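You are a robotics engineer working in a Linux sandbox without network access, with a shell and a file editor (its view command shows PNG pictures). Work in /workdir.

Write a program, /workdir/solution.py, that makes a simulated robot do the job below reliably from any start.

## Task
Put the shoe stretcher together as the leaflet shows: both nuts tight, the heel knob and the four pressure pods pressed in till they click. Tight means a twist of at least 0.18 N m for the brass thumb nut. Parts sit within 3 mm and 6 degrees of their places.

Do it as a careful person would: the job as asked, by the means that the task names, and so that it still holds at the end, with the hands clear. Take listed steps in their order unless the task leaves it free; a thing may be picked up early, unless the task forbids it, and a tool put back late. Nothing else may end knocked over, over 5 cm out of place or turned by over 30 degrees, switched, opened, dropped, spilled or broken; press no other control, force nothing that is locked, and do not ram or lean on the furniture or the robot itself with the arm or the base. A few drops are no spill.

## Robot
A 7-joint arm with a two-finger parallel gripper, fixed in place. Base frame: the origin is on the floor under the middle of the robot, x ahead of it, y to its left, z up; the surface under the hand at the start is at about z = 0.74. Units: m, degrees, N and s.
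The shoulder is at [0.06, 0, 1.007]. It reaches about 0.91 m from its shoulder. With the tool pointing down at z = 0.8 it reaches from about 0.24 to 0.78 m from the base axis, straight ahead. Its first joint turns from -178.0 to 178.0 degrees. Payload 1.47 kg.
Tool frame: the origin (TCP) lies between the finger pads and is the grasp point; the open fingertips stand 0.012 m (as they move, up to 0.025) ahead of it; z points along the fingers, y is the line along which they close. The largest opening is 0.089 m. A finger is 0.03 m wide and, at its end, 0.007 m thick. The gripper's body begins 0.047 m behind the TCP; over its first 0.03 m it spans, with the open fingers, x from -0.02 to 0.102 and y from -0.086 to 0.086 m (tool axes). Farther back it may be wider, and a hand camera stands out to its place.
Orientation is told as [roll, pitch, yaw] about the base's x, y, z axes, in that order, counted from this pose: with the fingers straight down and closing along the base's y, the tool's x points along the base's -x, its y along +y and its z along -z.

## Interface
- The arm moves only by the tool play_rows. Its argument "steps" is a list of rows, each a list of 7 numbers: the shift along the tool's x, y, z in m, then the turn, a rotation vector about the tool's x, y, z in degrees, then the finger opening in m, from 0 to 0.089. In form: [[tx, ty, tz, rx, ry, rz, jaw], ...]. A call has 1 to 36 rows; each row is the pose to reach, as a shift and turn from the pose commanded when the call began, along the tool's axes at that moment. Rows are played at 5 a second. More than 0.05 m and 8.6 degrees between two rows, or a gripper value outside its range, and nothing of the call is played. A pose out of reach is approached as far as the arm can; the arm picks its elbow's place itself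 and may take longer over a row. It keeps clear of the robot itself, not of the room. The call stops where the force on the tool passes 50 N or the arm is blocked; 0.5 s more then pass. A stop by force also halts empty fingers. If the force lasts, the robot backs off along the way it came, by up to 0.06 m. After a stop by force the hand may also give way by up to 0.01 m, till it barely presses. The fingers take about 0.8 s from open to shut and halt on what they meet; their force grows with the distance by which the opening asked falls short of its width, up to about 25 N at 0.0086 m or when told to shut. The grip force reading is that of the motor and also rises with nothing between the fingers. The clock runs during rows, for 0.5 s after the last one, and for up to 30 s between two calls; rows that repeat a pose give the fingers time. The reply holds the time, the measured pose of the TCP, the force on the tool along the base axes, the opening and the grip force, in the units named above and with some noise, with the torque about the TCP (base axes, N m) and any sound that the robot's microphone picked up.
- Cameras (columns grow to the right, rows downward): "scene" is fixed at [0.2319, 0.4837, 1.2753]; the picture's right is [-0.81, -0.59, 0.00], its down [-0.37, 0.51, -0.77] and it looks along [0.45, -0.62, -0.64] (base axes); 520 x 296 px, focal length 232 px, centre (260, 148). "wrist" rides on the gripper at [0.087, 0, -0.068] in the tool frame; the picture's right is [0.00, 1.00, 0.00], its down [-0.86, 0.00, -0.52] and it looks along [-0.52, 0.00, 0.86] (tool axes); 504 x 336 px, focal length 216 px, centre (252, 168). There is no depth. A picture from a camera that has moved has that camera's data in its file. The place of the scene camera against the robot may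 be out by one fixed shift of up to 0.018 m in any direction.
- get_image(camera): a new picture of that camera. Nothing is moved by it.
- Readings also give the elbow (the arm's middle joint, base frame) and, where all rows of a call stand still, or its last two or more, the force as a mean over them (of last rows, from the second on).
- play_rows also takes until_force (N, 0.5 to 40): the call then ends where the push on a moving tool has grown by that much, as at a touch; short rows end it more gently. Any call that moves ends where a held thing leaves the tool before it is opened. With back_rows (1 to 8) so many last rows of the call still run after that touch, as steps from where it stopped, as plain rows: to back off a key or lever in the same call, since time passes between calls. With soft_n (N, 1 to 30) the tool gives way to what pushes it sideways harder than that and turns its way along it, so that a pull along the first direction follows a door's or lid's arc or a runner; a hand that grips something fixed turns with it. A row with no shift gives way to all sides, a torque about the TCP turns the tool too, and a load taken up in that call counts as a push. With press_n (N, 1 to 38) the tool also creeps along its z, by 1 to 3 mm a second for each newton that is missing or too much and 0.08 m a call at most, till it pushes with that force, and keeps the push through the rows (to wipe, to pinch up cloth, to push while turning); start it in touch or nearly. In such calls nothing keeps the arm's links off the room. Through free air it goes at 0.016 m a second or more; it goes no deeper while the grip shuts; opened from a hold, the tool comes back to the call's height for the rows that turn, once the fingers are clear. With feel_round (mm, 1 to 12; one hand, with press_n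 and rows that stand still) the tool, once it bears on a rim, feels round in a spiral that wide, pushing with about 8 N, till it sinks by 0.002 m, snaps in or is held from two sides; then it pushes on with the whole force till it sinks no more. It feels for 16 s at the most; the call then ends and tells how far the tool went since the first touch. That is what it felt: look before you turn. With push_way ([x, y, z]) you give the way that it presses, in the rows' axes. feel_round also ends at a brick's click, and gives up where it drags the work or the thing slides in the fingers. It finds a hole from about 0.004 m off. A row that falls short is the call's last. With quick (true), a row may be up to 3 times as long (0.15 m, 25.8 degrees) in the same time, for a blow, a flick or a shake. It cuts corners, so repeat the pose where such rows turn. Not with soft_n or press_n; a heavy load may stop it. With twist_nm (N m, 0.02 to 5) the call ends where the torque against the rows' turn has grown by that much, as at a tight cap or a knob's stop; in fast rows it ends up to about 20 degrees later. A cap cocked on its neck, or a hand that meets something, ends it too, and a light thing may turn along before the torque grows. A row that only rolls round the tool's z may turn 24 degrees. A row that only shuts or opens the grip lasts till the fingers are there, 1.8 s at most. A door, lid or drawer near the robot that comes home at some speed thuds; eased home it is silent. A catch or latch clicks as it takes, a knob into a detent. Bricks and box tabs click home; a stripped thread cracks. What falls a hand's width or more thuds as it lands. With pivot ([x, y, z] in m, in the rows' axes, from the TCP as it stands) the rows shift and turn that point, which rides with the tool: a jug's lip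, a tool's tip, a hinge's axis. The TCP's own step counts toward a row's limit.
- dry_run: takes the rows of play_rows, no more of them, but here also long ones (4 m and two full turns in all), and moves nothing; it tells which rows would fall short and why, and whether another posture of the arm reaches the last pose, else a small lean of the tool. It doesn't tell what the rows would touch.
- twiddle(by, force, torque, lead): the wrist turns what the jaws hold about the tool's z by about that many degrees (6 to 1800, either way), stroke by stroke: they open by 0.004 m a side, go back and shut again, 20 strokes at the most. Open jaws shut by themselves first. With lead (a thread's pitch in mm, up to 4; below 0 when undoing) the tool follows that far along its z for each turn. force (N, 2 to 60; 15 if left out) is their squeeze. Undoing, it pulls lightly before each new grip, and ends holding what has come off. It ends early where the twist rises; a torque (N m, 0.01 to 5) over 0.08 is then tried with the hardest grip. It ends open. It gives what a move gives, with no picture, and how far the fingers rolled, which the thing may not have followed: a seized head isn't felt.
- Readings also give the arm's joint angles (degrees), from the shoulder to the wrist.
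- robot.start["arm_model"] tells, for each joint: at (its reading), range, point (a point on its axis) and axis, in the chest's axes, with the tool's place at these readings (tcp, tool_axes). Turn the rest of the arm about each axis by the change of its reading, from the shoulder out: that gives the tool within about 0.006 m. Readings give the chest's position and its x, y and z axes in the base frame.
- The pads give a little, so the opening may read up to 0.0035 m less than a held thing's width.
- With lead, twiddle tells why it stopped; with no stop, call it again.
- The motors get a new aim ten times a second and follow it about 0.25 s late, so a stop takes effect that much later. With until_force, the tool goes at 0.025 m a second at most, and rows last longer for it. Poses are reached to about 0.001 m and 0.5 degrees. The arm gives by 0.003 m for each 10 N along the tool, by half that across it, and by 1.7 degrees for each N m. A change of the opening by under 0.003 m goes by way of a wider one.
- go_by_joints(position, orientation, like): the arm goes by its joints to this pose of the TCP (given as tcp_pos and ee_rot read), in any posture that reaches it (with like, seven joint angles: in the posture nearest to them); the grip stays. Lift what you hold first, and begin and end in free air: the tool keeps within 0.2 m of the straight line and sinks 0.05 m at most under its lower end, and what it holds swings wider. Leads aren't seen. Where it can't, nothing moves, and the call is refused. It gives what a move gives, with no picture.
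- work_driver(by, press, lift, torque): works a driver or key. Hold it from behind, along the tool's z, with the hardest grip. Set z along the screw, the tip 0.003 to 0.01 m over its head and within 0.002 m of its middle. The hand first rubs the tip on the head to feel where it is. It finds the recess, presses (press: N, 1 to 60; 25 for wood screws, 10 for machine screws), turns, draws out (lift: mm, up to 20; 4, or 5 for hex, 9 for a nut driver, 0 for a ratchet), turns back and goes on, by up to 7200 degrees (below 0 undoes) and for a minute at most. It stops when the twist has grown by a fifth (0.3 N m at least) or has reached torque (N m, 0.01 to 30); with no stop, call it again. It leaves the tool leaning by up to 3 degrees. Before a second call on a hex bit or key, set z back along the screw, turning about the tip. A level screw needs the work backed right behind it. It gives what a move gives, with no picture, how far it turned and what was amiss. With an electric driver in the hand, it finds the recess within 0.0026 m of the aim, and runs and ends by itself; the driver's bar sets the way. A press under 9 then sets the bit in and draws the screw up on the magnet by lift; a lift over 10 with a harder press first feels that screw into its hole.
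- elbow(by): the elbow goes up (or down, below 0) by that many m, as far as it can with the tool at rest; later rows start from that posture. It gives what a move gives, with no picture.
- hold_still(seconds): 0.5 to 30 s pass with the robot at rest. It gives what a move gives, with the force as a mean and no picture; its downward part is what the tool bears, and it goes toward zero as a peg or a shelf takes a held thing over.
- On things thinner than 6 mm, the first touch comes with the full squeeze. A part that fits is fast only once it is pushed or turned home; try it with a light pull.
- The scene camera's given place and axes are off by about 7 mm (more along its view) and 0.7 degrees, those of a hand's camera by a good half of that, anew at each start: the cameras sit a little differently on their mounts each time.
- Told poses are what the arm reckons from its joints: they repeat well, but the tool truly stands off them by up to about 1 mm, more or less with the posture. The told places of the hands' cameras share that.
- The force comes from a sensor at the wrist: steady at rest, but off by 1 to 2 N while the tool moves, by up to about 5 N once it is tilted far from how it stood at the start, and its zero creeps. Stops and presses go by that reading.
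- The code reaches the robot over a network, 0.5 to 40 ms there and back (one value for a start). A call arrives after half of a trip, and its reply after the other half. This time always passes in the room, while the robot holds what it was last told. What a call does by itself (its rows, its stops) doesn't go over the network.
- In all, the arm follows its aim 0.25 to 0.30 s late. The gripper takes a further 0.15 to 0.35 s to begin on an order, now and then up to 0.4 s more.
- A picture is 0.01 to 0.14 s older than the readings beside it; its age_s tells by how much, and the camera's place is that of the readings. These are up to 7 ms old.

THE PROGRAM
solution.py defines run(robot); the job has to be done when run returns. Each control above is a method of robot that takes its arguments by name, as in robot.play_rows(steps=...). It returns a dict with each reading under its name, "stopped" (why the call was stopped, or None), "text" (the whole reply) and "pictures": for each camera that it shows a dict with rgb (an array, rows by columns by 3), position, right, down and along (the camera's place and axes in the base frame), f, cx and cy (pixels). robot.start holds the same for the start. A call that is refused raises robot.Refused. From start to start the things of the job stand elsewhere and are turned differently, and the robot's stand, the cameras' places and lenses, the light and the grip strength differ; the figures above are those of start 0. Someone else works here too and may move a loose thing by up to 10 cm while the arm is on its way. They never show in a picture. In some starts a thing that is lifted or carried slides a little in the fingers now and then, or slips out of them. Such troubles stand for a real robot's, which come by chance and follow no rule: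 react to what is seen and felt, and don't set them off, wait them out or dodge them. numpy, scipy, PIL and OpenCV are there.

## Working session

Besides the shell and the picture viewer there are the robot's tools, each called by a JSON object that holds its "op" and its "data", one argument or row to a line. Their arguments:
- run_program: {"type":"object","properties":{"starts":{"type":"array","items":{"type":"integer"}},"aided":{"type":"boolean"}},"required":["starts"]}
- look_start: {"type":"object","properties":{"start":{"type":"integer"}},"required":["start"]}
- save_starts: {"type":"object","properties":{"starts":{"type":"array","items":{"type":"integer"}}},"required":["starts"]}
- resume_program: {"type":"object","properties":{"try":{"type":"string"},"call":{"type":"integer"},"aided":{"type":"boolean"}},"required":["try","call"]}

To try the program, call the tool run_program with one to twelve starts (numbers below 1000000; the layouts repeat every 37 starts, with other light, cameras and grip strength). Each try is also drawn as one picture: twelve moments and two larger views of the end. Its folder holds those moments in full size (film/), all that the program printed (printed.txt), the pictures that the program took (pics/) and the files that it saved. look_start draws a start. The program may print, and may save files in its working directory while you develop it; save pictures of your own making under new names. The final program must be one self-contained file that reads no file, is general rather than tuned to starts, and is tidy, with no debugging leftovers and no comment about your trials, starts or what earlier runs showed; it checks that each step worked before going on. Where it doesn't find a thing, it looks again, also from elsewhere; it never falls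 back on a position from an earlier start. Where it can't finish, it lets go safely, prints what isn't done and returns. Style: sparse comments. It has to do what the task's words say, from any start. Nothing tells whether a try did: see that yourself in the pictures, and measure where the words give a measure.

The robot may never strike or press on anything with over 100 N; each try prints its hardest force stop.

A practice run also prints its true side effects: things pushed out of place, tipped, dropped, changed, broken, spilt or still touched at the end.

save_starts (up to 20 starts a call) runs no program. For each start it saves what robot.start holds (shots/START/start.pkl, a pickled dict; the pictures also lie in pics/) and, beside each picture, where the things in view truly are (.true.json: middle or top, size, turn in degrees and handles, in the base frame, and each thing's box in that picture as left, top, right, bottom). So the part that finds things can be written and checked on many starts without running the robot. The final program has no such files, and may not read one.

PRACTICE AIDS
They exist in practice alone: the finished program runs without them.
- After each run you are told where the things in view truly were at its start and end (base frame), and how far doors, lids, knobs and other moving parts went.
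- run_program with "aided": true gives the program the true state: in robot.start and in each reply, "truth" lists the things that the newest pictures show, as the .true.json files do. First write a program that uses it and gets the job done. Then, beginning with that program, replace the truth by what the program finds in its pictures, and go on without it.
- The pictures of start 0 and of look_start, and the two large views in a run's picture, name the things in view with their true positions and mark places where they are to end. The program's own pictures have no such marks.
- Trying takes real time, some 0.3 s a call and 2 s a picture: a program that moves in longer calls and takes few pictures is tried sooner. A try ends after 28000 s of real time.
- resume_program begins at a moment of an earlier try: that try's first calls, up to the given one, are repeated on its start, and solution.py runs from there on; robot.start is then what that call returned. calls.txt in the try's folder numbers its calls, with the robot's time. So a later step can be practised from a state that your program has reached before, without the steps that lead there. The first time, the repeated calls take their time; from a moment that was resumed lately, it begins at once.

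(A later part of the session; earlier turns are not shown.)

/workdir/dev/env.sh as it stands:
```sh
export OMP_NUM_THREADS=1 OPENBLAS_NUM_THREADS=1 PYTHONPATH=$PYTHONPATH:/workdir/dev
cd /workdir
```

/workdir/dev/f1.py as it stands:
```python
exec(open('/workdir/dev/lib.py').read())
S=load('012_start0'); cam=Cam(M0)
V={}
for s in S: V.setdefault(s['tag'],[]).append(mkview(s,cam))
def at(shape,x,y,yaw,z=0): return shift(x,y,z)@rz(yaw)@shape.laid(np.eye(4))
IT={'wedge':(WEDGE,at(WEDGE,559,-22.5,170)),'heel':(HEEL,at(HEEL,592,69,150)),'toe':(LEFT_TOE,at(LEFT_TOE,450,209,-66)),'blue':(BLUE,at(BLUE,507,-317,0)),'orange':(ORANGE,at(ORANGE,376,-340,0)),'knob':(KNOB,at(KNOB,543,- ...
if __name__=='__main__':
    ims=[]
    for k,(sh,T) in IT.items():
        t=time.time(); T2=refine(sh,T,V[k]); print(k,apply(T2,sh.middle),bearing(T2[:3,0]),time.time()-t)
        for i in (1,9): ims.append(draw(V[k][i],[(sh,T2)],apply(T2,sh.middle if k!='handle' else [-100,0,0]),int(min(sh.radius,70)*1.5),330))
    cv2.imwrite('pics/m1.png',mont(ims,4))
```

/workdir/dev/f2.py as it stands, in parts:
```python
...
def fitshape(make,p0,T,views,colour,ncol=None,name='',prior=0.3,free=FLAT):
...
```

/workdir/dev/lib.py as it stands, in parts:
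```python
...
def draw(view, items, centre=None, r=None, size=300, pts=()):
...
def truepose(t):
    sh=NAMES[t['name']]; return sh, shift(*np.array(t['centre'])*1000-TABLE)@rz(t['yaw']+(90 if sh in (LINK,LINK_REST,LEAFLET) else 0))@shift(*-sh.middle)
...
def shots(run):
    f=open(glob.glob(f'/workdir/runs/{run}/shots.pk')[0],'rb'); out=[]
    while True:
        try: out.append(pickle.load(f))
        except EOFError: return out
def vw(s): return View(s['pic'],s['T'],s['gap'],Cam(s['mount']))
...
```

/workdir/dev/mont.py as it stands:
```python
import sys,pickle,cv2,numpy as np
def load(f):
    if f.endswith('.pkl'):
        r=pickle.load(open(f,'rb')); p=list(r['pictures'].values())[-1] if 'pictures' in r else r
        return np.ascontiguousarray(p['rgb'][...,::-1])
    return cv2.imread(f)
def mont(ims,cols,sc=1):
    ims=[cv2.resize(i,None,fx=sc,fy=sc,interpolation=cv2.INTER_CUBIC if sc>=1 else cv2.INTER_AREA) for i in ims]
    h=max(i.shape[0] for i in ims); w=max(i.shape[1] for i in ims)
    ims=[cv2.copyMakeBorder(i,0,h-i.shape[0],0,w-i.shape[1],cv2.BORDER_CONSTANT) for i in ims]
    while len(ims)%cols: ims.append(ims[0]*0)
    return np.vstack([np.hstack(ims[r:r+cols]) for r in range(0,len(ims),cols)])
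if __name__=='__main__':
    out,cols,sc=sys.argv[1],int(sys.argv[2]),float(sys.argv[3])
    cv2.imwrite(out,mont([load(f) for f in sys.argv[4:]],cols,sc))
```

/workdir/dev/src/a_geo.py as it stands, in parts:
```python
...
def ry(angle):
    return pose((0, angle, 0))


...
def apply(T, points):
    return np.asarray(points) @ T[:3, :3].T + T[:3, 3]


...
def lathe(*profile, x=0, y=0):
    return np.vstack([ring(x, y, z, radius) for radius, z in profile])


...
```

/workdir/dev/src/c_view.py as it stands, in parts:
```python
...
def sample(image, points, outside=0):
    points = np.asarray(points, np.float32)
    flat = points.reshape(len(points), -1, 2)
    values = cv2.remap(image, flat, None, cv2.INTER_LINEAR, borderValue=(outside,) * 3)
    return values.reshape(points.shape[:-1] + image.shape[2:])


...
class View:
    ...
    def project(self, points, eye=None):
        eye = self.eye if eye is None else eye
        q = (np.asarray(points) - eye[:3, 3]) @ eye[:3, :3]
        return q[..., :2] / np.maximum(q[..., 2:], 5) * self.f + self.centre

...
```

```bash
cd /workdir; for s in 1 5 6 7 9; do echo "--- $s"; sed -n '/== spindle/,$p' runs/014_start$s/log.txt | grep -v "track_bed\|inspect\|elbow\|row 1'" | head -13 | cut -c1-200; done; echo; for s in 0 3 4 8 10 11 12; do sed -n '/== spindle/,/== heel/p' runs/014_start$s/log.txt | grep "release\|press" | cut -c1-150; done
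```

```text
--- 1
 113.8 c61 #23  mount ======== spindle
 121.2 c67 #26   find -> [357.7 536.2  27.3] yaw -55.4 tilt 0.0 q0.61 TRUE d[ 3.3  1.8 -7.3] yaw -54.0 tilt 11 
 121.2 c67 #26   plan -> w8 (0, 0)>(0, 0) at [-18.   -0.   11.3] g21,21 SEAT 
 135.8 c76 #28   pick -> gap 7.5 off [-1.1  0.  -0.1] [ 0.3  0.3 -0.4] 
 142.3 c78 #29   measure_hold -> True q0.36 SLID q0.56 [-1.  -0.  -9.6] [ 0.  -5.2  0. ] TRUE d[  1.6  -1.5 -17.6] yaw 135.0 tilt 12 
 150.0 c83 #29     ~ [324.3 366.4  51. ] g7.5 stopped in row 9: touch 
 167.1 c84 #29      ~ [321.  361.8  50.2] g8.0  {'the tool went since the first touch': [-0.0036, -0.0049, -0.0007]}
 167.1 c84 #29   press -> (8,) {'feel_round': 4} [321.  361.8  50.2] tip 25.4 F[-1.7  0.8  7.8] 
 171.3 c87 #30   measure_hold -> True q0.38 SLID q0.56 [ 1.  -0.   1.5] [-0.  -2.3  0. ] TRUE d[  1.8  -1.4 -12.6] yaw 135.0 tilt 11 
 177.7 c92 #30     ~ [322.8 367.6  55.6] g8.0 stopped in row 7: touch 
 195.3 c93 #30      ~ [324.7 367.9  45.7] g8.0  {'the tool went since the first touch': [0.0012, -0.0006, -0.0046]}
 195.3 c93 #30   press -> (8,) {'feel_round': 4} [324.7 367.9  45.7] tip 20.9 F[-1.4  1.   6. ] 
 195.3 c93 #30   release at [-61.2  -2.2  30.7] yaw -2.1 tilt -2.8 F[-1.4  1.   6. ]
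--- 5
 101.4 c56 #22  mount ======== spindle
 108.0 c62 #25   find -> [ 648.3 -148.6   22.1] yaw -75.9 tilt 0.0 q0.61 TRUE d[-2.3 -0.4 -2.1] yaw -77.0 tilt 11 
 108.0 c62 #25   plan -> w8 (0, 0)>(0, 0) at [-18.   -0.   15.8] g21,21 SEAT 
 125.3 c71 #27   pick -> gap 7.7 off [-0.4 -0.   0.1] [ 0.   0.  -0.2] 
 129.0 c73 #28   measure_hold -> True q0.61 SLID q0.70 [ 0.8  0.  -0.9] [-0.   1.8 -0. ] TRUE d[-0.1  0.5 -3.1] yaw -86.0 tilt 11 
 136.2 c78 #28     ~ [487.8 -67.8  53.6] g7.7 stopped in row 11: touch 
 153.4 c79 #28      ~ [481.  -69.7  49.8] g7.7  {'the tool went since the first touch': [-0.0072, -0.0018, -0.0015]}
 153.4 c79 #28   press -> (8,) {'feel_round': 4} [481.  -69.7  49.8] tip 25.0 F[-0.   0.2  5.9] 
 153.4 c79 #28   release at [-59.   -8.1  31.4] yaw -4.8 tilt -0.5 F[-0.   0.2  5.9]
 161.9 c85 #30   misfit -> [4.5 0. ] TRUE d[-2.   0.4 -4.9] yaw -90.0 tilt 17 
 161.9 c85 #30   recover 
 169.9 c92 #33   find -> [479.3 -88.2  29.4] yaw -90.4 tilt 0.0 q0.55 TRUE d[3.7 1.2 2.6] yaw -90.0 tilt 17 [5.3s]
 169.9 c92 #33   plan -> w8 (0, 0)>(0, 0) at [-18.   -0.   15.8] g21,21 SEAT 
--- 6
  94.6 c58 #23  mount ======== spindle
 102.3 c64 #26   find -> [485.8 498.8  19.6] yaw -48.4 tilt 0.0 q0.71 TRUE d[-0.8  0.2  0.4] yaw -49.0 tilt 11 
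 102.3 c64 #26   plan -> w8 (0, 0)>(0, 0) at [-18.   -0.   12.8] g21,21 SEAT 
 114.8 c73 #28   pick -> gap 7.6 off [-0.1  0.2 -0.2] [ 0.  -0.1 -0.2] 
 121.5 c75 #29   measure_hold -> True q0.62 SLID q0.69 [ 0.4 -0.  -2.6] [-0.  -0.5  0. ] TRUE d[ 0.4  0.1 -2.7] yaw 134.0 tilt 11 
 128.7 c80 #29     ~ [372.7 297.6  45.1] g7.6 stopped in row 12: touch 
 145.9 c81 #29      ~ [369.5 291.1  43.5] g7.6  {'the tool went since the first touch': [-0.0032, -0.0069, -0.0017]}
 145.9 c81 #29   press -> (8,) {'feel_round': 4} [369.5 291.1  43.5] tip 18.7 F[-0.7 -0.3  6.2] 
 145.9 c81 #29   release at [-62.7   7.9  33.4] yaw 5.2 tilt 0.2 F[-0.7 -0.3  6.2]
 153.6 c87 #31   misfit -> [ 5.1 -0. ] TRUE d[-1.8 -2.4 -1. ] yaw 139.0 tilt 11 
 153.6 c87 #31   recover 
 161.5 c94 #34   find -> [354.2 301.7  27. ] yaw 140.3 tilt -2.7 q0.61 TRUE d[1.8 1.3 5. ] yaw 139.0 tilt 11 [4.1s]
 161.5 c94 #34   plan -> w8 (3, 0)>(0, 0) at [-14.   -0.   14.3] g21,21 SEAT 
--- 7
  96.6 c58 #22  mount ======== spindle
 104.0 c64 #25   find -> [438.7 488.8  24.5] yaw -39.0 tilt 0.0 q0.65 TRUE d[ 0.3  0.2 -4.5] yaw -39.0 tilt 11 
 104.0 c64 #25   plan -> w8 (0, 0)>(0, 0) at [-18.   -0.   11.3] g21,21 SEAT 
 117.4 c73 #27   pick -> gap 7.6 off [-0.7  0.2 -0.5] [ 0.3 -0.4 -0.1] 
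 121.5 c75 #28   measure_hold -> True q0.68 SLID q0.74 [ 0.9 -0.   3.4] [ 0.   3.7 -0. ] TRUE d[-0.4  0.1 -1.2] yaw -49.0 tilt 11 
 129.6 c80 #28     ~ [290.2 466.3  53.1] g7.6 stopped in row 12: touch 
 146.7 c81 #28      ~ [286.3 462.2  46.6] g7.6  {'the tool went since the first touch': [-0.0041, -0.0046, -0.0039]}
 146.7 c81 #28   press -> (8,) {'feel_round': 4} [286.3 462.2  46.6] tip 21.8 F[-1.1 -1.6  6. ] 
 146.7 c81 #28   release at [-59.8  -6.5  28.6] yaw -4.4 tilt -1.0 F[-1.1 -1.6  6. ]
 155.4 c87 #30   misfit -> [3.9 0.2] TRUE d[-2.2 -2.  -5.8] yaw -53.0 tilt 11 
 155.4 c87 #30   recover 
 163.7 c94 #33   find -> [295.6 445.1  29.8] yaw -53.4 tilt -0.7 q0.59 TRUE d[2.4 1.9 2.2] yaw -53.0 tilt 11 
 163.7 c94 #33   plan -> w8 (1, 0)>(0, 0) at [-18.   -0.   15.8] g21,21 SEAT 
--- 9
  99.3 c56 #22  mount ======== spindle
 106.8 c62 #25   find -> [563.7 -70.7  22.6] yaw -79.9 tilt 0.0 q0.81 TRUE d[ 0.3 -0.3 -2.6] yaw -80.0 tilt 11 
 106.8 c62 #25   plan -> w8 (0, 0)>(0, 0) at [-18.   -0.   12.8] g21,12 SEAT 
 119.3 c71 #27   pick -> gap 7.7 off [-1.6  0.5  0. ] [ 0.   0.  -0.1] 
 126.0 c73 #28   measure_hold -> True q0.54 SLID q0.66 [ 0.3  0.  -5.7] [ 0.  -1.7 -0. ] TRUE d[ 1.2 -0.7 -7.9] yaw 107.0 tilt 11 
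 133.1 c78 #28     ~ [ 394.6 -116.9   48.3] g7.7 stopped in row 9: touch 
 150.3 c79 #28      ~ [ 392.7 -114.3   46.8] g7.7  {'the tool went since the first touch': [-0.0019, 0.0029, -0.0015]}
 150.3 c79 #28   press -> (8,) {'feel_round': 4} [ 392.7 -114.3   46.8] tip 22.0 F[0.  0.  5.7] 
 153.3 c82 #29   measure_hold -> True q0.54 SLID q0.64 [ 0.4  0.  -3.3] [-0.  -3.2  0. ] TRUE d[ 0.3  0.1 -9.6] yaw 107.0 tilt 12 
 160.4 c87 #29     ~ [ 394.  -116.4   46.5] g7.7 stopped in row 11: touch 
 177.6 c88 #29      ~ [ 394.1 -115.8   45. ] g7.7  {'the tool went since the first touch': [0.0002, 0.0007, -0.0015]}
 177.6 c88 #29   press -> (8,) {'feel_round': 4} [ 394.1 -115.8   45. ] tip 20.2 F[-0.2  0.3  6.2] 
 180.8 c91 #30   measure_hold -> True q0.49 SLID q0.67 [ 1.  -0.  -2.7] [-0.  -2.5  0. ] TRUE d[ 0.7 -0.4 -9.7] yaw 107.0 tilt 10 

 150.2 c77 #28   release at [-59.9   0.   33.4] yaw 0.2 tilt -0.6 F[-0.3  0.1  0.4]
 147.6 c79 #28   release at [-60.   -0.3  33.2] yaw 0.2 tilt 0.1 F[ 0.   0.1 -0.4]
 127.3 c78 #28   release at [-59.6   0.4  32. ] yaw -0.0 tilt -0.3 F[ 0.4  0.1 -1.5]
 170.9 c107 #36   release at [-58.9  -0.3  33.1] yaw 0.0 tilt -0.2 F[ 0.4 -0.5  0.4]
 149.8 c78 #28   release at [-60.1   0.2  33.2] yaw -0.1 tilt -0.0 F[-0.2  0.1  0.4]
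 153.1 c100 #35   release at [-59.3   0.3  34.3] yaw 0.1 tilt 0.4 F[ 1.9  0.5 -1.5]
 123.8 c79 #28   release at [-59.4   0.6  32.8] yaw -0.1 tilt -0.0 F[ 0.3  0.4 -1.4]
```

```bash
. /workdir/dev/env.sh; cat > /tmp/a.py <<'E'
exec(open('/workdir/dev/lib.py').read())
ims=[]
for st,ns in ((9,(22,26,27)),(7,(22,26,27)),(5,(22,26,27))):
    S=shots(f'014_start{st}')
    for n in ns:
        s=S[n]; v=vw(s); t=[t for t in s['truth'] if t['name']=='screw spindle'][0]
        ims.append(draw(v,[truepose(t)] if st==9 else [],size=504))
cv2.imwrite('pics/m.png',mont(ims,3))
E
python /tmp/a.py
```

```text
(no output)
```

View /workdir/pics/m.png

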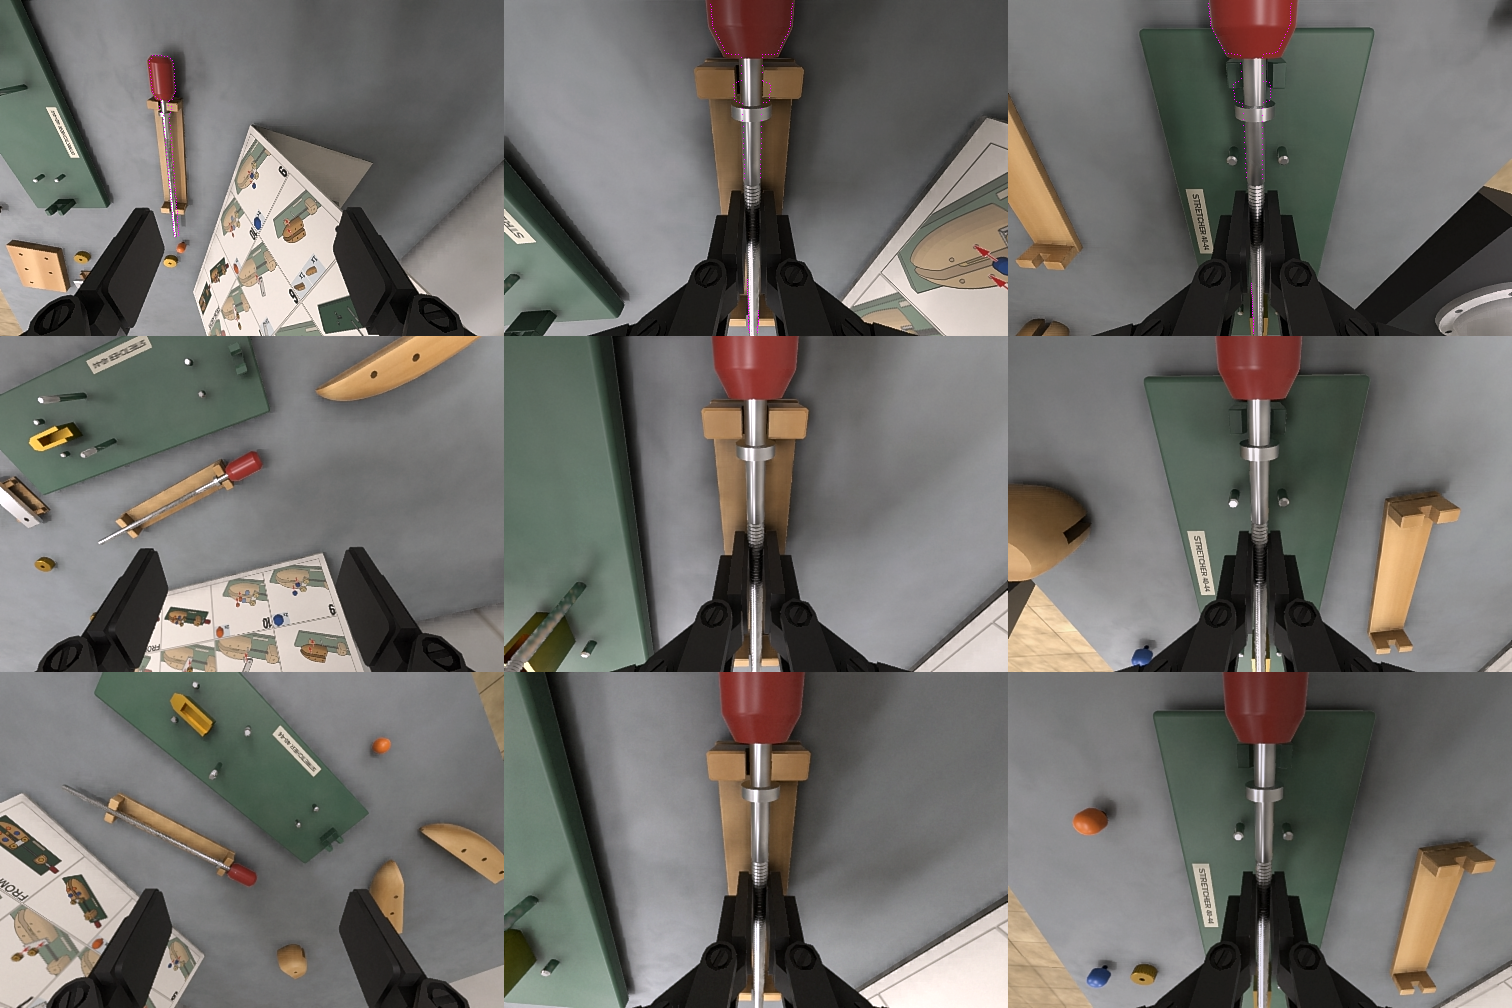

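View /workdir/runs/014_start3/film.png

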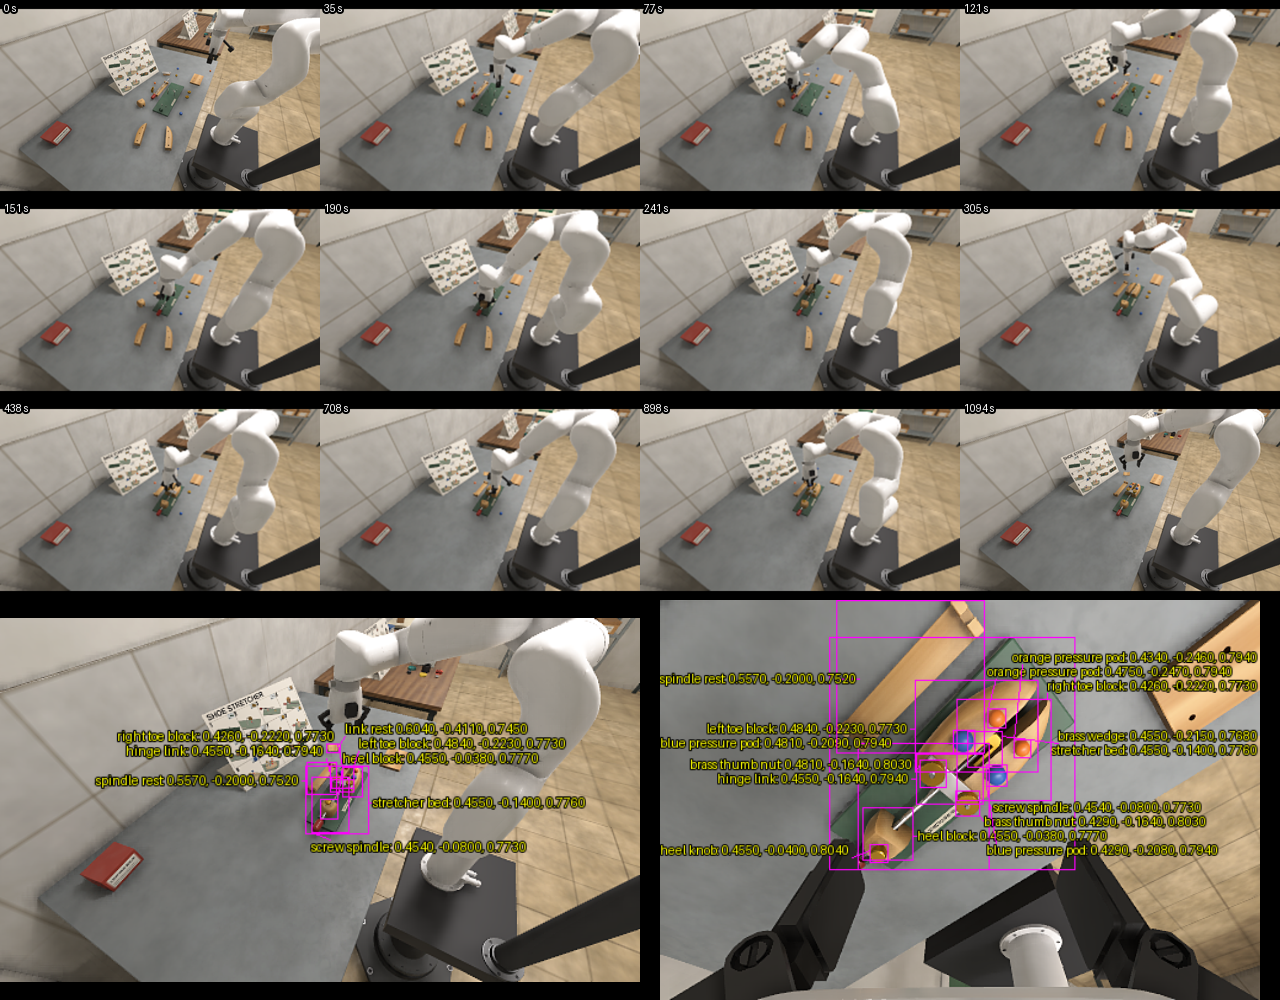

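```bash
. /workdir/dev/env.sh; ls runs/014_start3/film; du -sh runs; df -h /workdir | tail -1; python - <<'E'
exec(open('/workdir/dev/lib.py').read())
S=shots('014_start3')
for t in S[-1]['truth']:
    if t['name'] in('screw spindle','brass thumb nut','stretcher bed','heel knob','brass wedge'): print(t)
print(set(t['name'] for s in S for t in s['truth']))
E
```

```text
00_0s.png
01_35s.png
02_77s.png
03_121s.png
04_151s.png
05_190s.png
06_241s.png
07_305s.png
08_438s.png
09_708s.png
10_898s.png
11_1094s.png
2.4G	runs
/dev/vda        252G  3.8G   78G   5% /
{'name': 'stretcher bed', 'centre': [0.455, -0.14, 0.776], 'size': [0.33, 0.115, 0.072], 'yaw': -90.0, 'tilt': 0, 'foot_top_z': [0.74, 0.812]}
{'name': 'brass wedge', 'centre': [0.455, -0.215, 0.768], 'size': [0.04, 0.017, 0.027], 'yaw': -90.0, 'tilt': 0, 'foot_top_z': [0.755, 0.782]}
{'name': 'screw spindle', 'centre': [0.454, -0.08, 0.773], 'size': [0.281, 0.026, 0.026], 'yaw': -90.0, 'tilt': 11, 'foot_top_z': [0.758, 0.788]}
{'name': 'brass thumb nut', 'centre': [0.481, -0.164, 0.803], 'size': [0.026, 0.026, 0.011], 'yaw': -61.0, 'tilt': 0, 'foot_top_z': [0.798, 0.809]}
{'name': 'brass thumb nut', 'centre': [0.429, -0.164, 0.803], 'size': [0.026, 0.026, 0.011], 'yaw': 1.0, 'tilt': 0, 'foot_top_z': [0.798, 0.809]}
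{'name': 'heel knob', 'centre': [0.455, -0.04, 0.804], 'size': [0.02, 0.02, 0.023], 'yaw': -164.0, 'tilt': 0, 'foot_top_z': [0.792, 0.815]}
{'brass wedge', 'hinge link', 'brass thumb nut', 'right toe block', 'spindle rest', 'heel block', 'screw spindle', 'leaflet', 'pod rack', 'link rest', 'leather balm carton', 'left toe block', 'orange pressure pod', 'heel knob', 'blue pressure pod', 'stretcher bed'}
```

```bash
. /workdir/dev/env.sh; ls pics | head -60 | tr '\n' ' '; cat dev/f2.py | head -40; cat > /tmp/a.py <<'E'
exec(open('/workdir/dev/lib.py').read())
ims=[]
for st,ns in ((9,(26,27)),(3,(26,27,28,29))):
    S=shots(f'014_start{st}')
    for n in ns:
        s=S[n]; v=vw(s); t=[t for t in s['truth'] if t['name']=='screw spindle'][0]; T=truepose(t)[1]
        x,y=np.meshgrid(np.arange(-150,150,.2),np.arange(-16,16,.2)); P=apply(T,np.dstack([x,y,x*0]))
        im=np.clip(sample(v.rgb,v.project(P))[...,::-1]*120,0,255).astype(np.uint8).copy()
        for k in range(-150,150,10): cv2.line(im,((k+150)*5,0),((k+150)*5,8),(0,255,255)); cv2.putText(im,str(k),((k+150)*5-14,20),0,.35,(0,255,255))
        ims.append(im)
cv2.imwrite('pics/m.png',mont(ims,1))
E
python /tmp/a.py
```

```text
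a.png b.png m.png m1.png m_scene.png m_scenes.png m_wrist.png exec(open('/workdir/dev/f1.py').read().replace("__name__=='__main__'","0"))
from scipy.optimize import least_squares
S6=load('006_start0'); g=lambda a,b:[mkview(s,cam) for s in S6[a:b+1]]
for k,(a,b) in dict(wedge=(9,12),heel=(13,16),toe=(17,20),nut=(25,28),knob=(29,32),orange=(33,36),handle=(37,44),link=(21,24),bed=(1,8)).items(): V.setdefault(k,[]).extend(g(a,b))
def fitshape(make,p0,T,views,colour,ncol=None,name='',prior=0.3,free=FLAT):
    global BED
    p0=np.array(p0,float); p=p0.copy(); n=len(p); off=np.zeros((len(views),3)); tools=[v.tool.copy() for v in views]
    for span in (2,2,2,2):
        pieces,marks=make(p); nc=len(pieces) if ncol is None else ncol
        sh=Shape('x',colour,pieces[:nc],pieces[nc:],marks); obs=[]
        if name=='bed': BED=sh
        for i,v in enumerate(views):
            P,N,Q,W,Sd=edges(sh,T,v,span)
            if not len(P): continue
            L=apply(inv(T),P)
            own=np.argmin([np.abs((L@pl[:,:3].T+pl[:,3]).max(1))+np.abs((v.project(apply(T,pc))@N.T).max(0)-(v.project(P)*N).sum(1)) for pl,pc in zip(sh.planes,sh.pieces)],0)
            if marks: own=np.where(Sd!=0,len(pieces)+np.argmin([norm(np.maximum(0,np.maximum(m[0].min(0)-L,L-m[0].max(0))),axis=1) for m in marks],0),own)
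            for o in set(own): m=own==o; obs.append((i,o,N[m],(Q[m]*N[m]).sum(1),W[m]))
        def res(x):
            pcs,mk=make(x[:n]); A=pcs+[m[0] for m in mk]; TT=T@nudge(x[n:n+len(free)]@free); A=[apply(TT,a) for a in A]; d=x[n+len(free):].reshape(-1,3)
            E=[v.eye for v in views]
            return np.concatenate([((views[i].project(A[o]-d[i],E[i])@N.T).max(0)-q)*W for i,o,N,q,W in obs]+[(x[:n]-p0)*prior,x[n:n+len(free)]*.05,(d+off).ravel()*12])
        r=least_squares(res,np.r_[p,np.zeros(len(free)+off.size)],loss='cauchy',f_scale=span/4,max_nfev=12,diff_step=None)
        p=r.x[:n]; T=T@nudge(r.x[n:n+len(free)]@free); off+=r.x[n+len(free):].reshape(-1,3)
        for v,t,o in zip(views,tools,off): v.tool=shift(*o)@t
    print(name,'medres',np.median(np.abs(r.fun)).round(3),'off',off.std(0),'pos',T[:3,3],bearing(T[:3,0]).round(2),'\n  ',np.round(p,1).tolist(),flush=True)
    for v,t in zip(views,tools): v.tool=t
    return sh,T
def wedge(p):
    L,w,h,sx,sw,sz,cx,cw=p
    return [box((-L,cx),(-w,w),(0,sz)),box((-L,cx),(sw,w),(0,h)),box((-L,cx),(-w,-sw),(0,h)),np.vstack([box((sx,cx),(-w,w),(0,h)),box([L],(-cw,cw),(0,h))])],[(box((-L,sx),(-sw,sw),[h]),UP,-1),(box([-L],(-sw,sw),(sz,h)),np.array([-1.,0,0]),1)]
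def heel(p):
    lv=[(z,*p[4*k:4*k+4]) for k,z in enumerate((0,12,24,35,45))]; t=p[20]; th=p[21]
    leg=heel_side(lv,t); roof=heel_side(lv[2:],0)
    return [leg,mirror(leg),np.vstack([roof,mirror(roof)])],[hole(0,0,45,p[22]),(box([lv[1][3]],(-t,t),(0,th)),np.array([1.,0,0]),-1)]
XS=(-14.5,10,35,60,82,100,115,125,130.5)
def toe(p):
    xs=list(XS); xs[0]=p[18]; xs[-1]=p[19]; inner=p[20]
    fl=[(p[21]/30,0),(1,0.35),(p[22]/30,.6),(p[23]/30,.85),(p[24]/30,1),(p[29]/30,1),(0,p[30]/30),(p[31]/30,0)]
    body=[(x,inner+(y-inner)*u,z*v) for x,y,z in zip(xs,p[:9],p[9:18]) for u,v in fl]
```

View /workdir/pics/m.png

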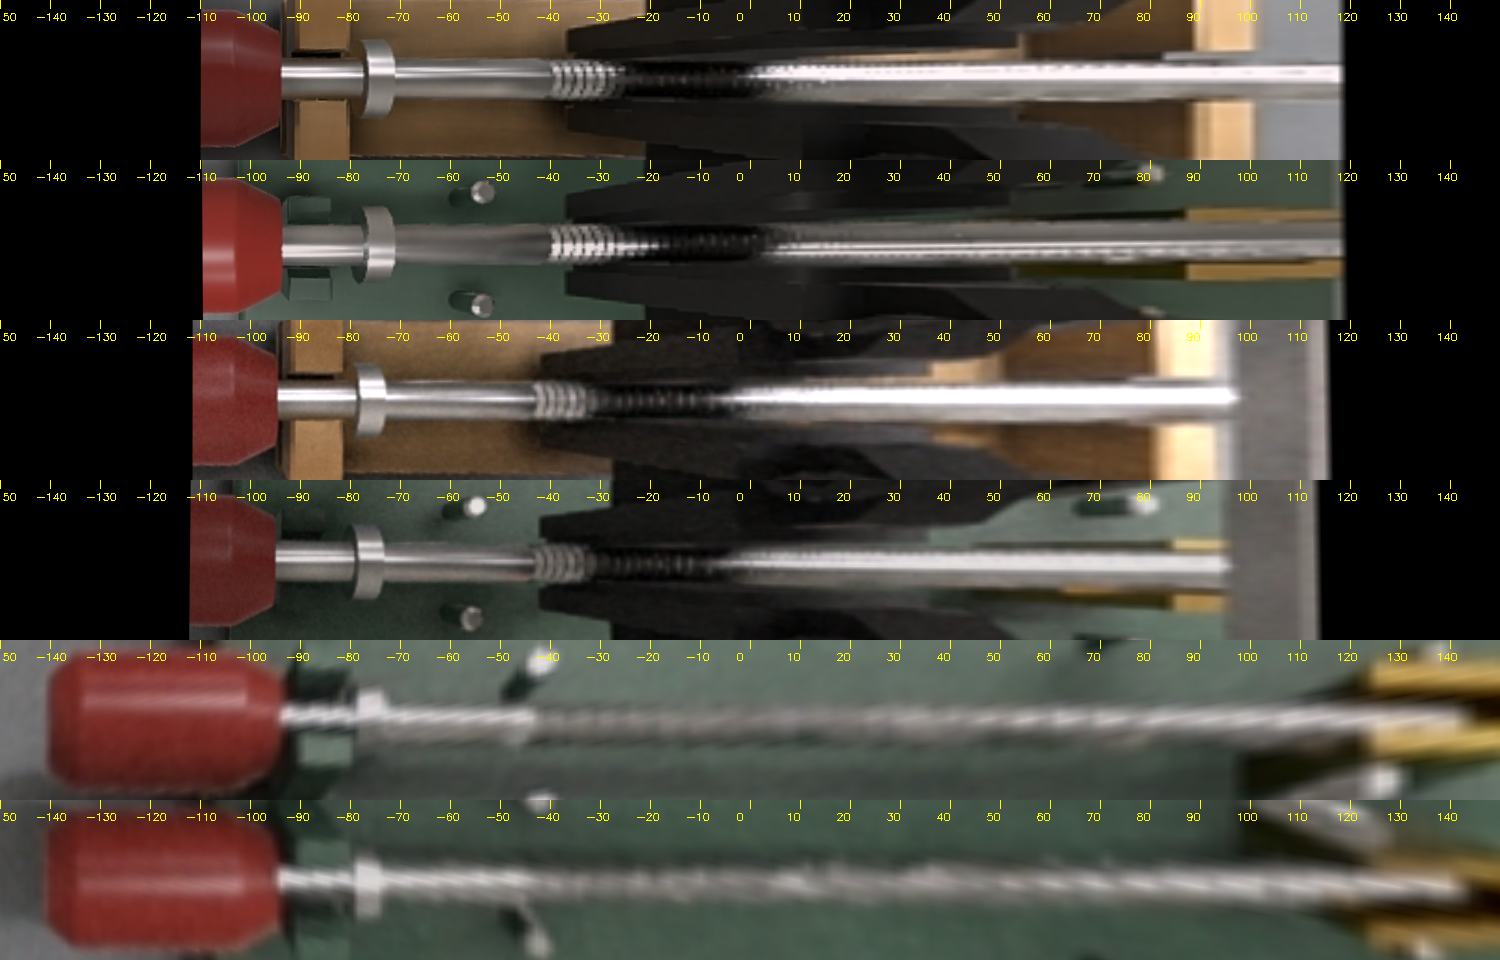

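```bash
. /workdir/dev/env.sh; for r in 002_start4 003_start0 004_start0 005_start0; do echo $r $(ls runs/$r runs/$r/pics | tr '\n' ' ' | cut -c1-400); done; python - <<'E'
import glob,cv2
from mont import mont
fs=[f for r in ('002_start4','003_start0','004_start0','005_start0') for f in sorted(glob.glob(f'runs/{r}/pics/*wrist*.png'))]
print(len(fs))
ims=[cv2.putText(cv2.resize(cv2.imread(f),None,fx=.3,fy=.3,interpolation=cv2.INTER_AREA),f[5:8]+'/'+f.split('/')[-1][:3],(2,12),0,.4,(0,0,255)) for f in fs[:80]]
cv2.imwrite('pics/m.png',mont(ims,10))
E
```

```text
002_start4 runs/002_start4: pics runs/002_start4/pics: 000_scene.json 000_scene.png 000_wrist.json 000_wrist.png
003_start0 runs/003_start0: calls.txt film film.png leaf00.pkl leaf01.pkl leaf02.pkl leaf03.pkl leaf04.pkl leaf05.pkl leaf06.pkl leaf07.pkl leaf08.pkl leaf09.pkl leaf10.pkl leaf11.pkl leaf12.pkl pics printed.txt solution.py runs/003_start0/pics: 000_scene.json 000_scene.png 000_wrist.json 000_wrist.png 002_wrist.json 002_wrist.png 004_wrist.json 004_wrist.png 007_wrist.json 007_wrist.png 009_wrist.json 009_
004_start0 runs/004_start0: calls.txt film film.png leaf00.pkl leaf01.pkl leaf02.pkl leaf03.pkl leaf04.pkl leaf05.pkl leaf06.pkl leaf07.pkl leaf08.pkl leaf09.pkl leaf10.pkl leaf11.pkl leaf12.pkl pics printed.txt solution.py runs/004_start0/pics: 000_scene.json 000_scene.png 000_wrist.json 000_wrist.png 004_wrist.json 004_wrist.png 006_wrist.json 006_wrist.png 008_wrist.json 008_wrist.png 011_wrist.json 011_
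005_start0 runs/005_start0: calls.txt film film.png pics printed.txt solution.py runs/005_start0/pics: 000_scene.json 000_scene.png 000_wrist.json 000_wrist.png 002_wrist.json 002_wrist.png
31
```

View /workdir/pics/m.png

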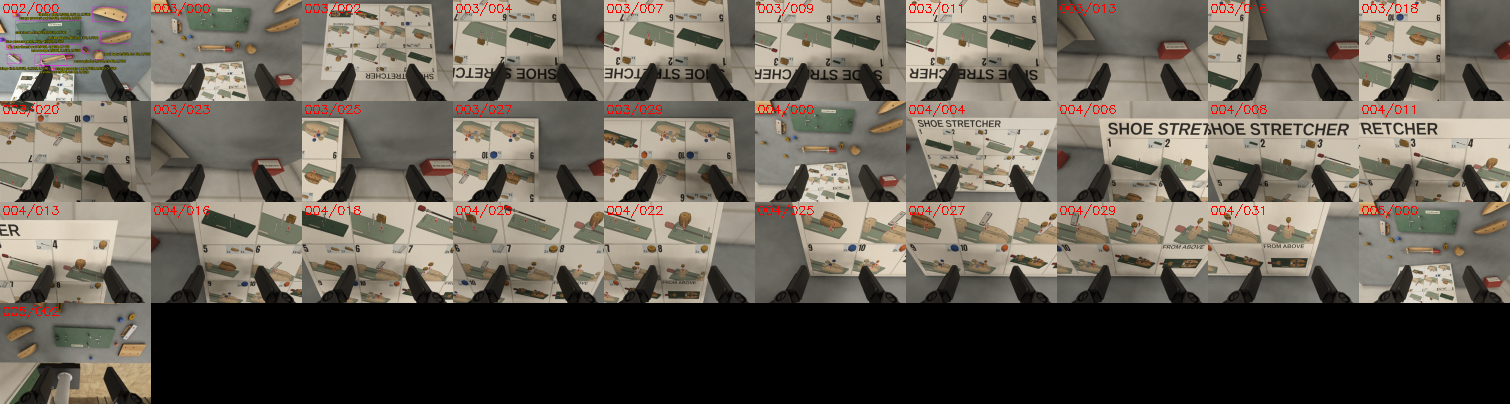

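```bash
. /workdir/dev/env.sh; python - <<'E'
import cv2,numpy as np
from mont import mont
a=cv2.imread('runs/004_start0/pics/031_wrist.png'); b=cv2.imread('runs/004_start0/pics/013_wrist.png')
cv2.imwrite('pics/m.png',mont([cv2.resize(a[130:200,195:335],None,fx=10,fy=10,interpolation=cv2.INTER_CUBIC),cv2.resize(b[120:230,40:340],None,fx=4.6,fy=4.6,interpolation=cv2.INTER_CUBIC)],1))
E
```

```text
(no output)
```

View /workdir/pics/m.png

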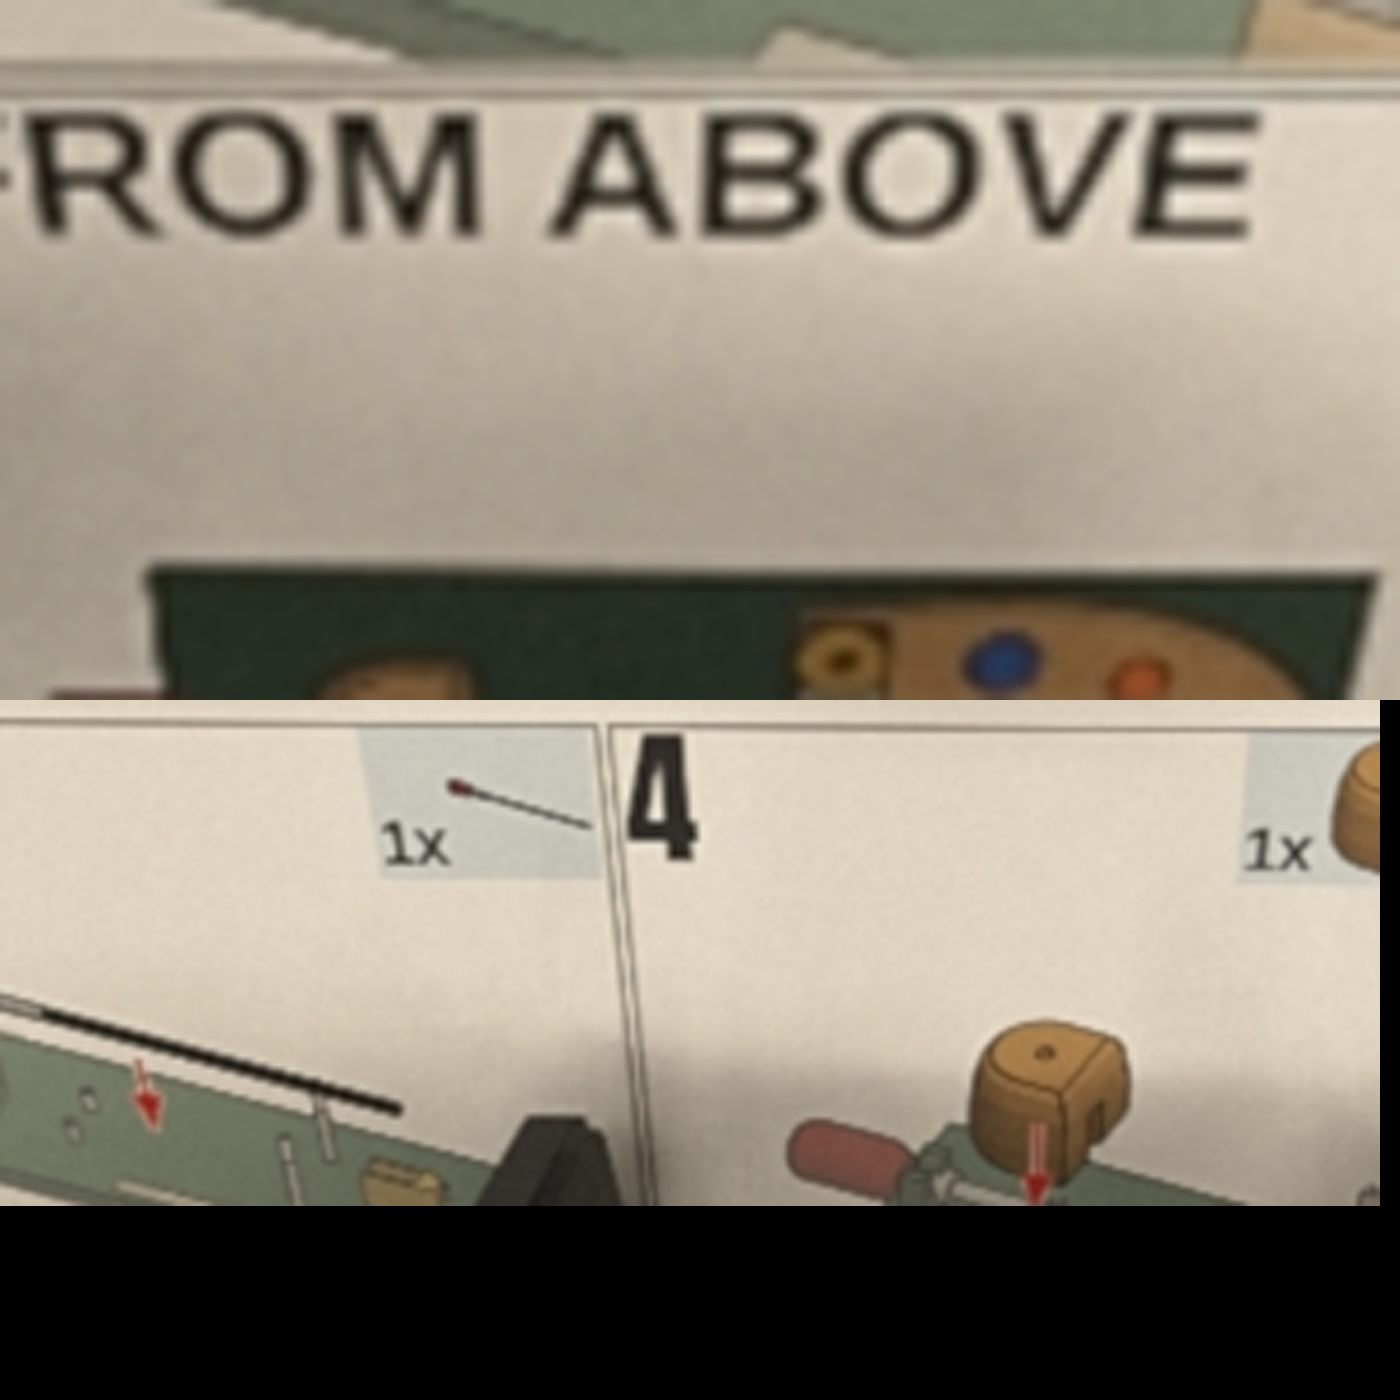

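```bash
. /workdir/dev/env.sh; python - <<'E'
exec(open('/workdir/dev/lib.py').read())
a=cv2.imread('runs/004_start0/pics/031_wrist.png').astype(np.float32); g=a.mean(2)
m=np.uint8(g<75); m[:180]=0; m[232:]=0; m[:,:205]=0; m[:,338:]=0
c=max(cv2.findContours(m,cv2.RETR_EXTERNAL,cv2.CHAIN_APPROX_NONE)[0],key=cv2.contourArea)[:,0]
q=np.float32([c[np.argmax(c@d)] for d in ((-1,-1),(1,-1),(1,1),(-1,1))]); B=np.float32([(-165,57.5),(165,57.5),(165,-57.5),(-165,-57.5)])
def W(H,P): return cv2.perspectiveTransform(np.float32(P).reshape(-1,1,2),H).reshape(np.shape(P))
for it in range(4):
    H=cv2.getPerspectiveTransform(B,q); L=[]
    for k in range(4):
        A,Bb=B[k],B[(k+1)%4]; n=(A+Bb)/norm(A+Bb); pts=[]
        for u in np.r_[np.linspace(.08,.3,8),np.linspace(.7,.92,8)]:
            s=np.linspace(-8,8,65); P=A+(Bb-A)*u+s[:,None]*n; p=sample(g,W(H,P)); h=(p[:12].mean()+p[-8:].mean())/2
            i=np.flatnonzero(p<h)[-1]; pts.append(P[i])
        v=cv2.fitLine(np.float32(pts),cv2.DIST_HUBER,0,.01,.01)[:,0]; L.append(np.cross([v[2],v[3],1],[v[2]+v[0],v[3]+v[1],1]))
    C=np.array([np.cross(L[k-1],L[k]) for k in range(4)]); q=W(H,C[:,:2]/C[:,2:])
H=cv2.getPerspectiveTransform(B,q)
x,y=np.meshgrid(np.arange(-215,175,.27),np.arange(65,-65,-.27)); im=cv2.remap(a,W(H,np.dstack([x,y])),None,cv2.INTER_CUBIC)
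im=np.clip(im*1.7,0,255).astype(np.uint8)
for k in range(-210,171,10): u=int((k+215)/.27); cv2.line(im,(u,0),(u,8),(0,0,255)); k%20 or cv2.putText(im,str(k),(u-14,20),0,.35,(0,0,255))
for X_,Y_,r in ((-100,0,10),(24,26,13),(68,26,10.3),(106,20,8),(24,-26,13),(68,-26,10.3),(106,-20,8)): cv2.circle(im,(int((X_+215)/.27),int((65-Y_)/.27)),int(r/.27),(255,255,0))
cv2.imwrite('pics/m.png',im)
xs=np.arange(-210,-120,2.); p=sample(a,W(H,np.c_[xs,xs*0])); print([(int(u),*map(int,v[1:])) for u,v in zip(xs,p)])
E
```

```text
[(-210, 153, 163), (-208, 153, 163), (-206, 151, 162), (-204, 135, 147), (-202, 106, 120), (-200, 64, 85), (-198, 39, 67), (-196, 28, 63), (-194, 31, 72), (-192, 30, 75), (-190, 30, 77), (-188, 31, 78), (-186, 29, 78), (-184, 29, 78), (-182, 30, 78), (-180, 32, 79), (-178, 31, 78), (-176, 31, 78), (-174, 33, 80), (-172, 34, 80), (-170, 34, 80), (-168, 33, 80), (-166, 31, 80), (-164, 33, 80), (-162, 34, 78), (-160, 33, 71), (-158, 40, 69), (-156, 58, 77), (-154, 82, 93), (-152, 92, 99), (-150, 96, 101), (-148, 96, 100), (-146, 94, 98), (-144, 94, 98), (-142, 96, 100), (-140, 99, 103), (-138, 101, 106), (-136, 98, 103), (-134, 94, 98), (-132, 92, 96), (-130, 91, 95), (-128, 81, 87), (-126, 58, 68), (-124, 55, 69), (-122, 57, 75)]
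```

View /workdir/pics/m.png

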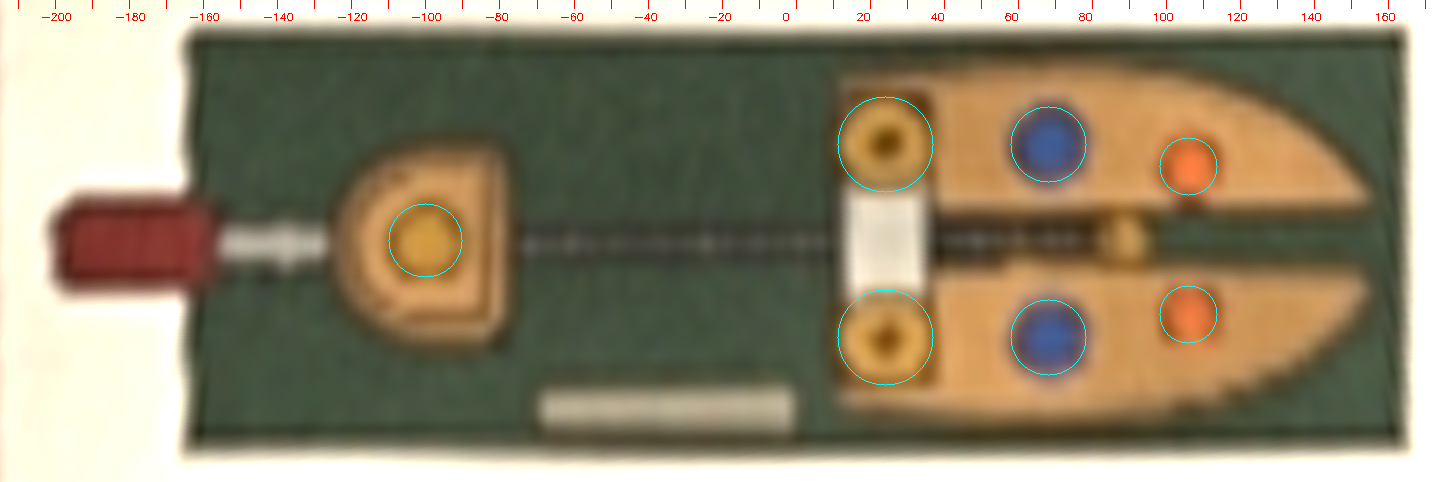

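```bash
. /workdir/dev/env.sh; cat > dev/f6.py <<'E'
exec(open('/workdir/dev/lib.py').read())
from scipy.optimize import least_squares
src=open('dev/f2.py').read(); exec(src[src.index('def fitshape'):src.index('def wedge')])
def spin(p):
    a,b,c,d,e,f,g,h,i,j,k=p
    return [apply(ry(90),lathe((a,-140.5),(b,c),(b,d),(e,f))),apply(ry(90),lathe((g,f),(g,k))),apply(ry(90),lathe((h,i),(h,j)))],[]
for st in (0,1,3,4,5,6,7,9,10,12):
    S=shots(f'014_start{st}'); n=[k for k,s in enumerate(S) if s['held'] and s['held'][0]=='spindle'][0]
    t=[t for t in S[n-1]['truth'] if t['name']=='screw spindle'][0]
    fitshape(spin,[8.5,12.6,-135,-103,8.8,-94.7,4,7.3,-78,-73,140.5],truepose(t)[1],[vw(s) for s in S[n-5:n]],'red',1,str(st))
E
python dev/f6.py | paste - - | cut -c1-220; python - <<'E'
exec(open('/workdir/dev/lib.py').read())
ims=[]
for st in (0,1,3,4,5,6,7,8,9,10,11,12):
    s=shots(f'014_start{st}')[12]; ims.append(np.ascontiguousarray(s['pic']['rgb'][-50:,:,::-1])); v=vw(s); print(st,round(s['pic']['f']),v.project(apply(s['T'],[(-20,0,-47)])).round(),end=' ')
cv2.imwrite('pics/m.png',mont(ims,3))
E
```

```text
0 medres 0.307 off [0.2  0.13 0.  ] pos [ 592.5  -196.19   20.  ] -90.99 	   [8.0, 12.9, -135.5, -103.8, 8.9, -96.1, 3.4, 7.4, -78.5, -76.2, 139.1]
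1 medres 0.344 off [1.24 0.01 0.  ] pos [360.67 537.33  20.  ] -55.79 	   [12.6, 12.7, -134.8, -103.5, 8.4, -93.1, 3.6, 7.7, -76.2, -72.1, 144.1]
3 medres 0.214 off [0.46 0.1  0.  ] pos [ 556.77 -203.27   20.  ] -92.8 	   [7.9, 12.9, -134.3, -103.5, 9.1, -95.4, 4.3, 7.6, -78.3, -72.5, 140.1]
4 medres 0.275 off [0.22 0.21 0.01] pos [616.28  45.48  20.  ] -74.89 	   [7.3, 13.0, -133.9, -103.7, 8.7, -99.2, 3.0, 7.4, -78.7, -73.7, 140.7]
5 medres 0.381 off [0.69 0.01 0.8 ] pos [ 648.27 -147.7    20.  ] -76.05 	   [7.9, 13.3, -135.7, -103.7, 9.5, -93.6, 4.0, 7.5, -78.1, -73.2, 141.6]
6 medres 0.256 off [0.01 0.25 1.14] pos [485.78 498.95  20.  ] -48.32 	   [8.0, 12.5, -134.2, -103.3, 8.6, -95.9, 3.2, 7.1, -78.2, -75.8, 140.1]
7 medres 0.519 off [0. 0. 0.] pos [439. 489.  20.] -39.0 	   [8.5, 12.6, -135.0, -103.0, 8.8, -94.7, 4.0, 7.3, -78.0, -73.0, 140.5]
9 medres 0.332 off [1.02 0.52 0.18] pos [564.35 -71.19  20.  ] -79.8 	   [7.7, 13.4, -135.0, -103.4, 9.2, -95.2, 3.2, 7.7, -77.1, -74.6, 141.6]
10 medres 0.374 off [1.   0.17 0.01] pos [ 606.63 -175.77   20.  ] -91.24 	   [9.0, 13.3, -135.2, -101.4, 9.0, -94.0, 2.4, 7.8, -78.7, -73.1, 140.4]
12 medres 0.358 off [0.11 0.06 0.01] pos [568.71 421.86  20.  ] -37.47 	   [8.9, 12.9, -134.4, -103.6, 8.6, -95.9, 2.6, 7.4, -78.6, -75.7, 140.0]
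0 216 [[250. 410.]] 1 216 [[249. 410.]] 3 216 [[250. 409.]] 4 216 [[251. 408.]] 5 216 [[251. 408.]] 6 216 [[250. 408.]] 7 216 [[253. 409.]] 8 216 [[251. 410.]] 9 216 [[250. 409.]] 10 216 [[250. 409.]] 11 216 [[250. 409.]] 12 216 [[253. 411.]] 
```

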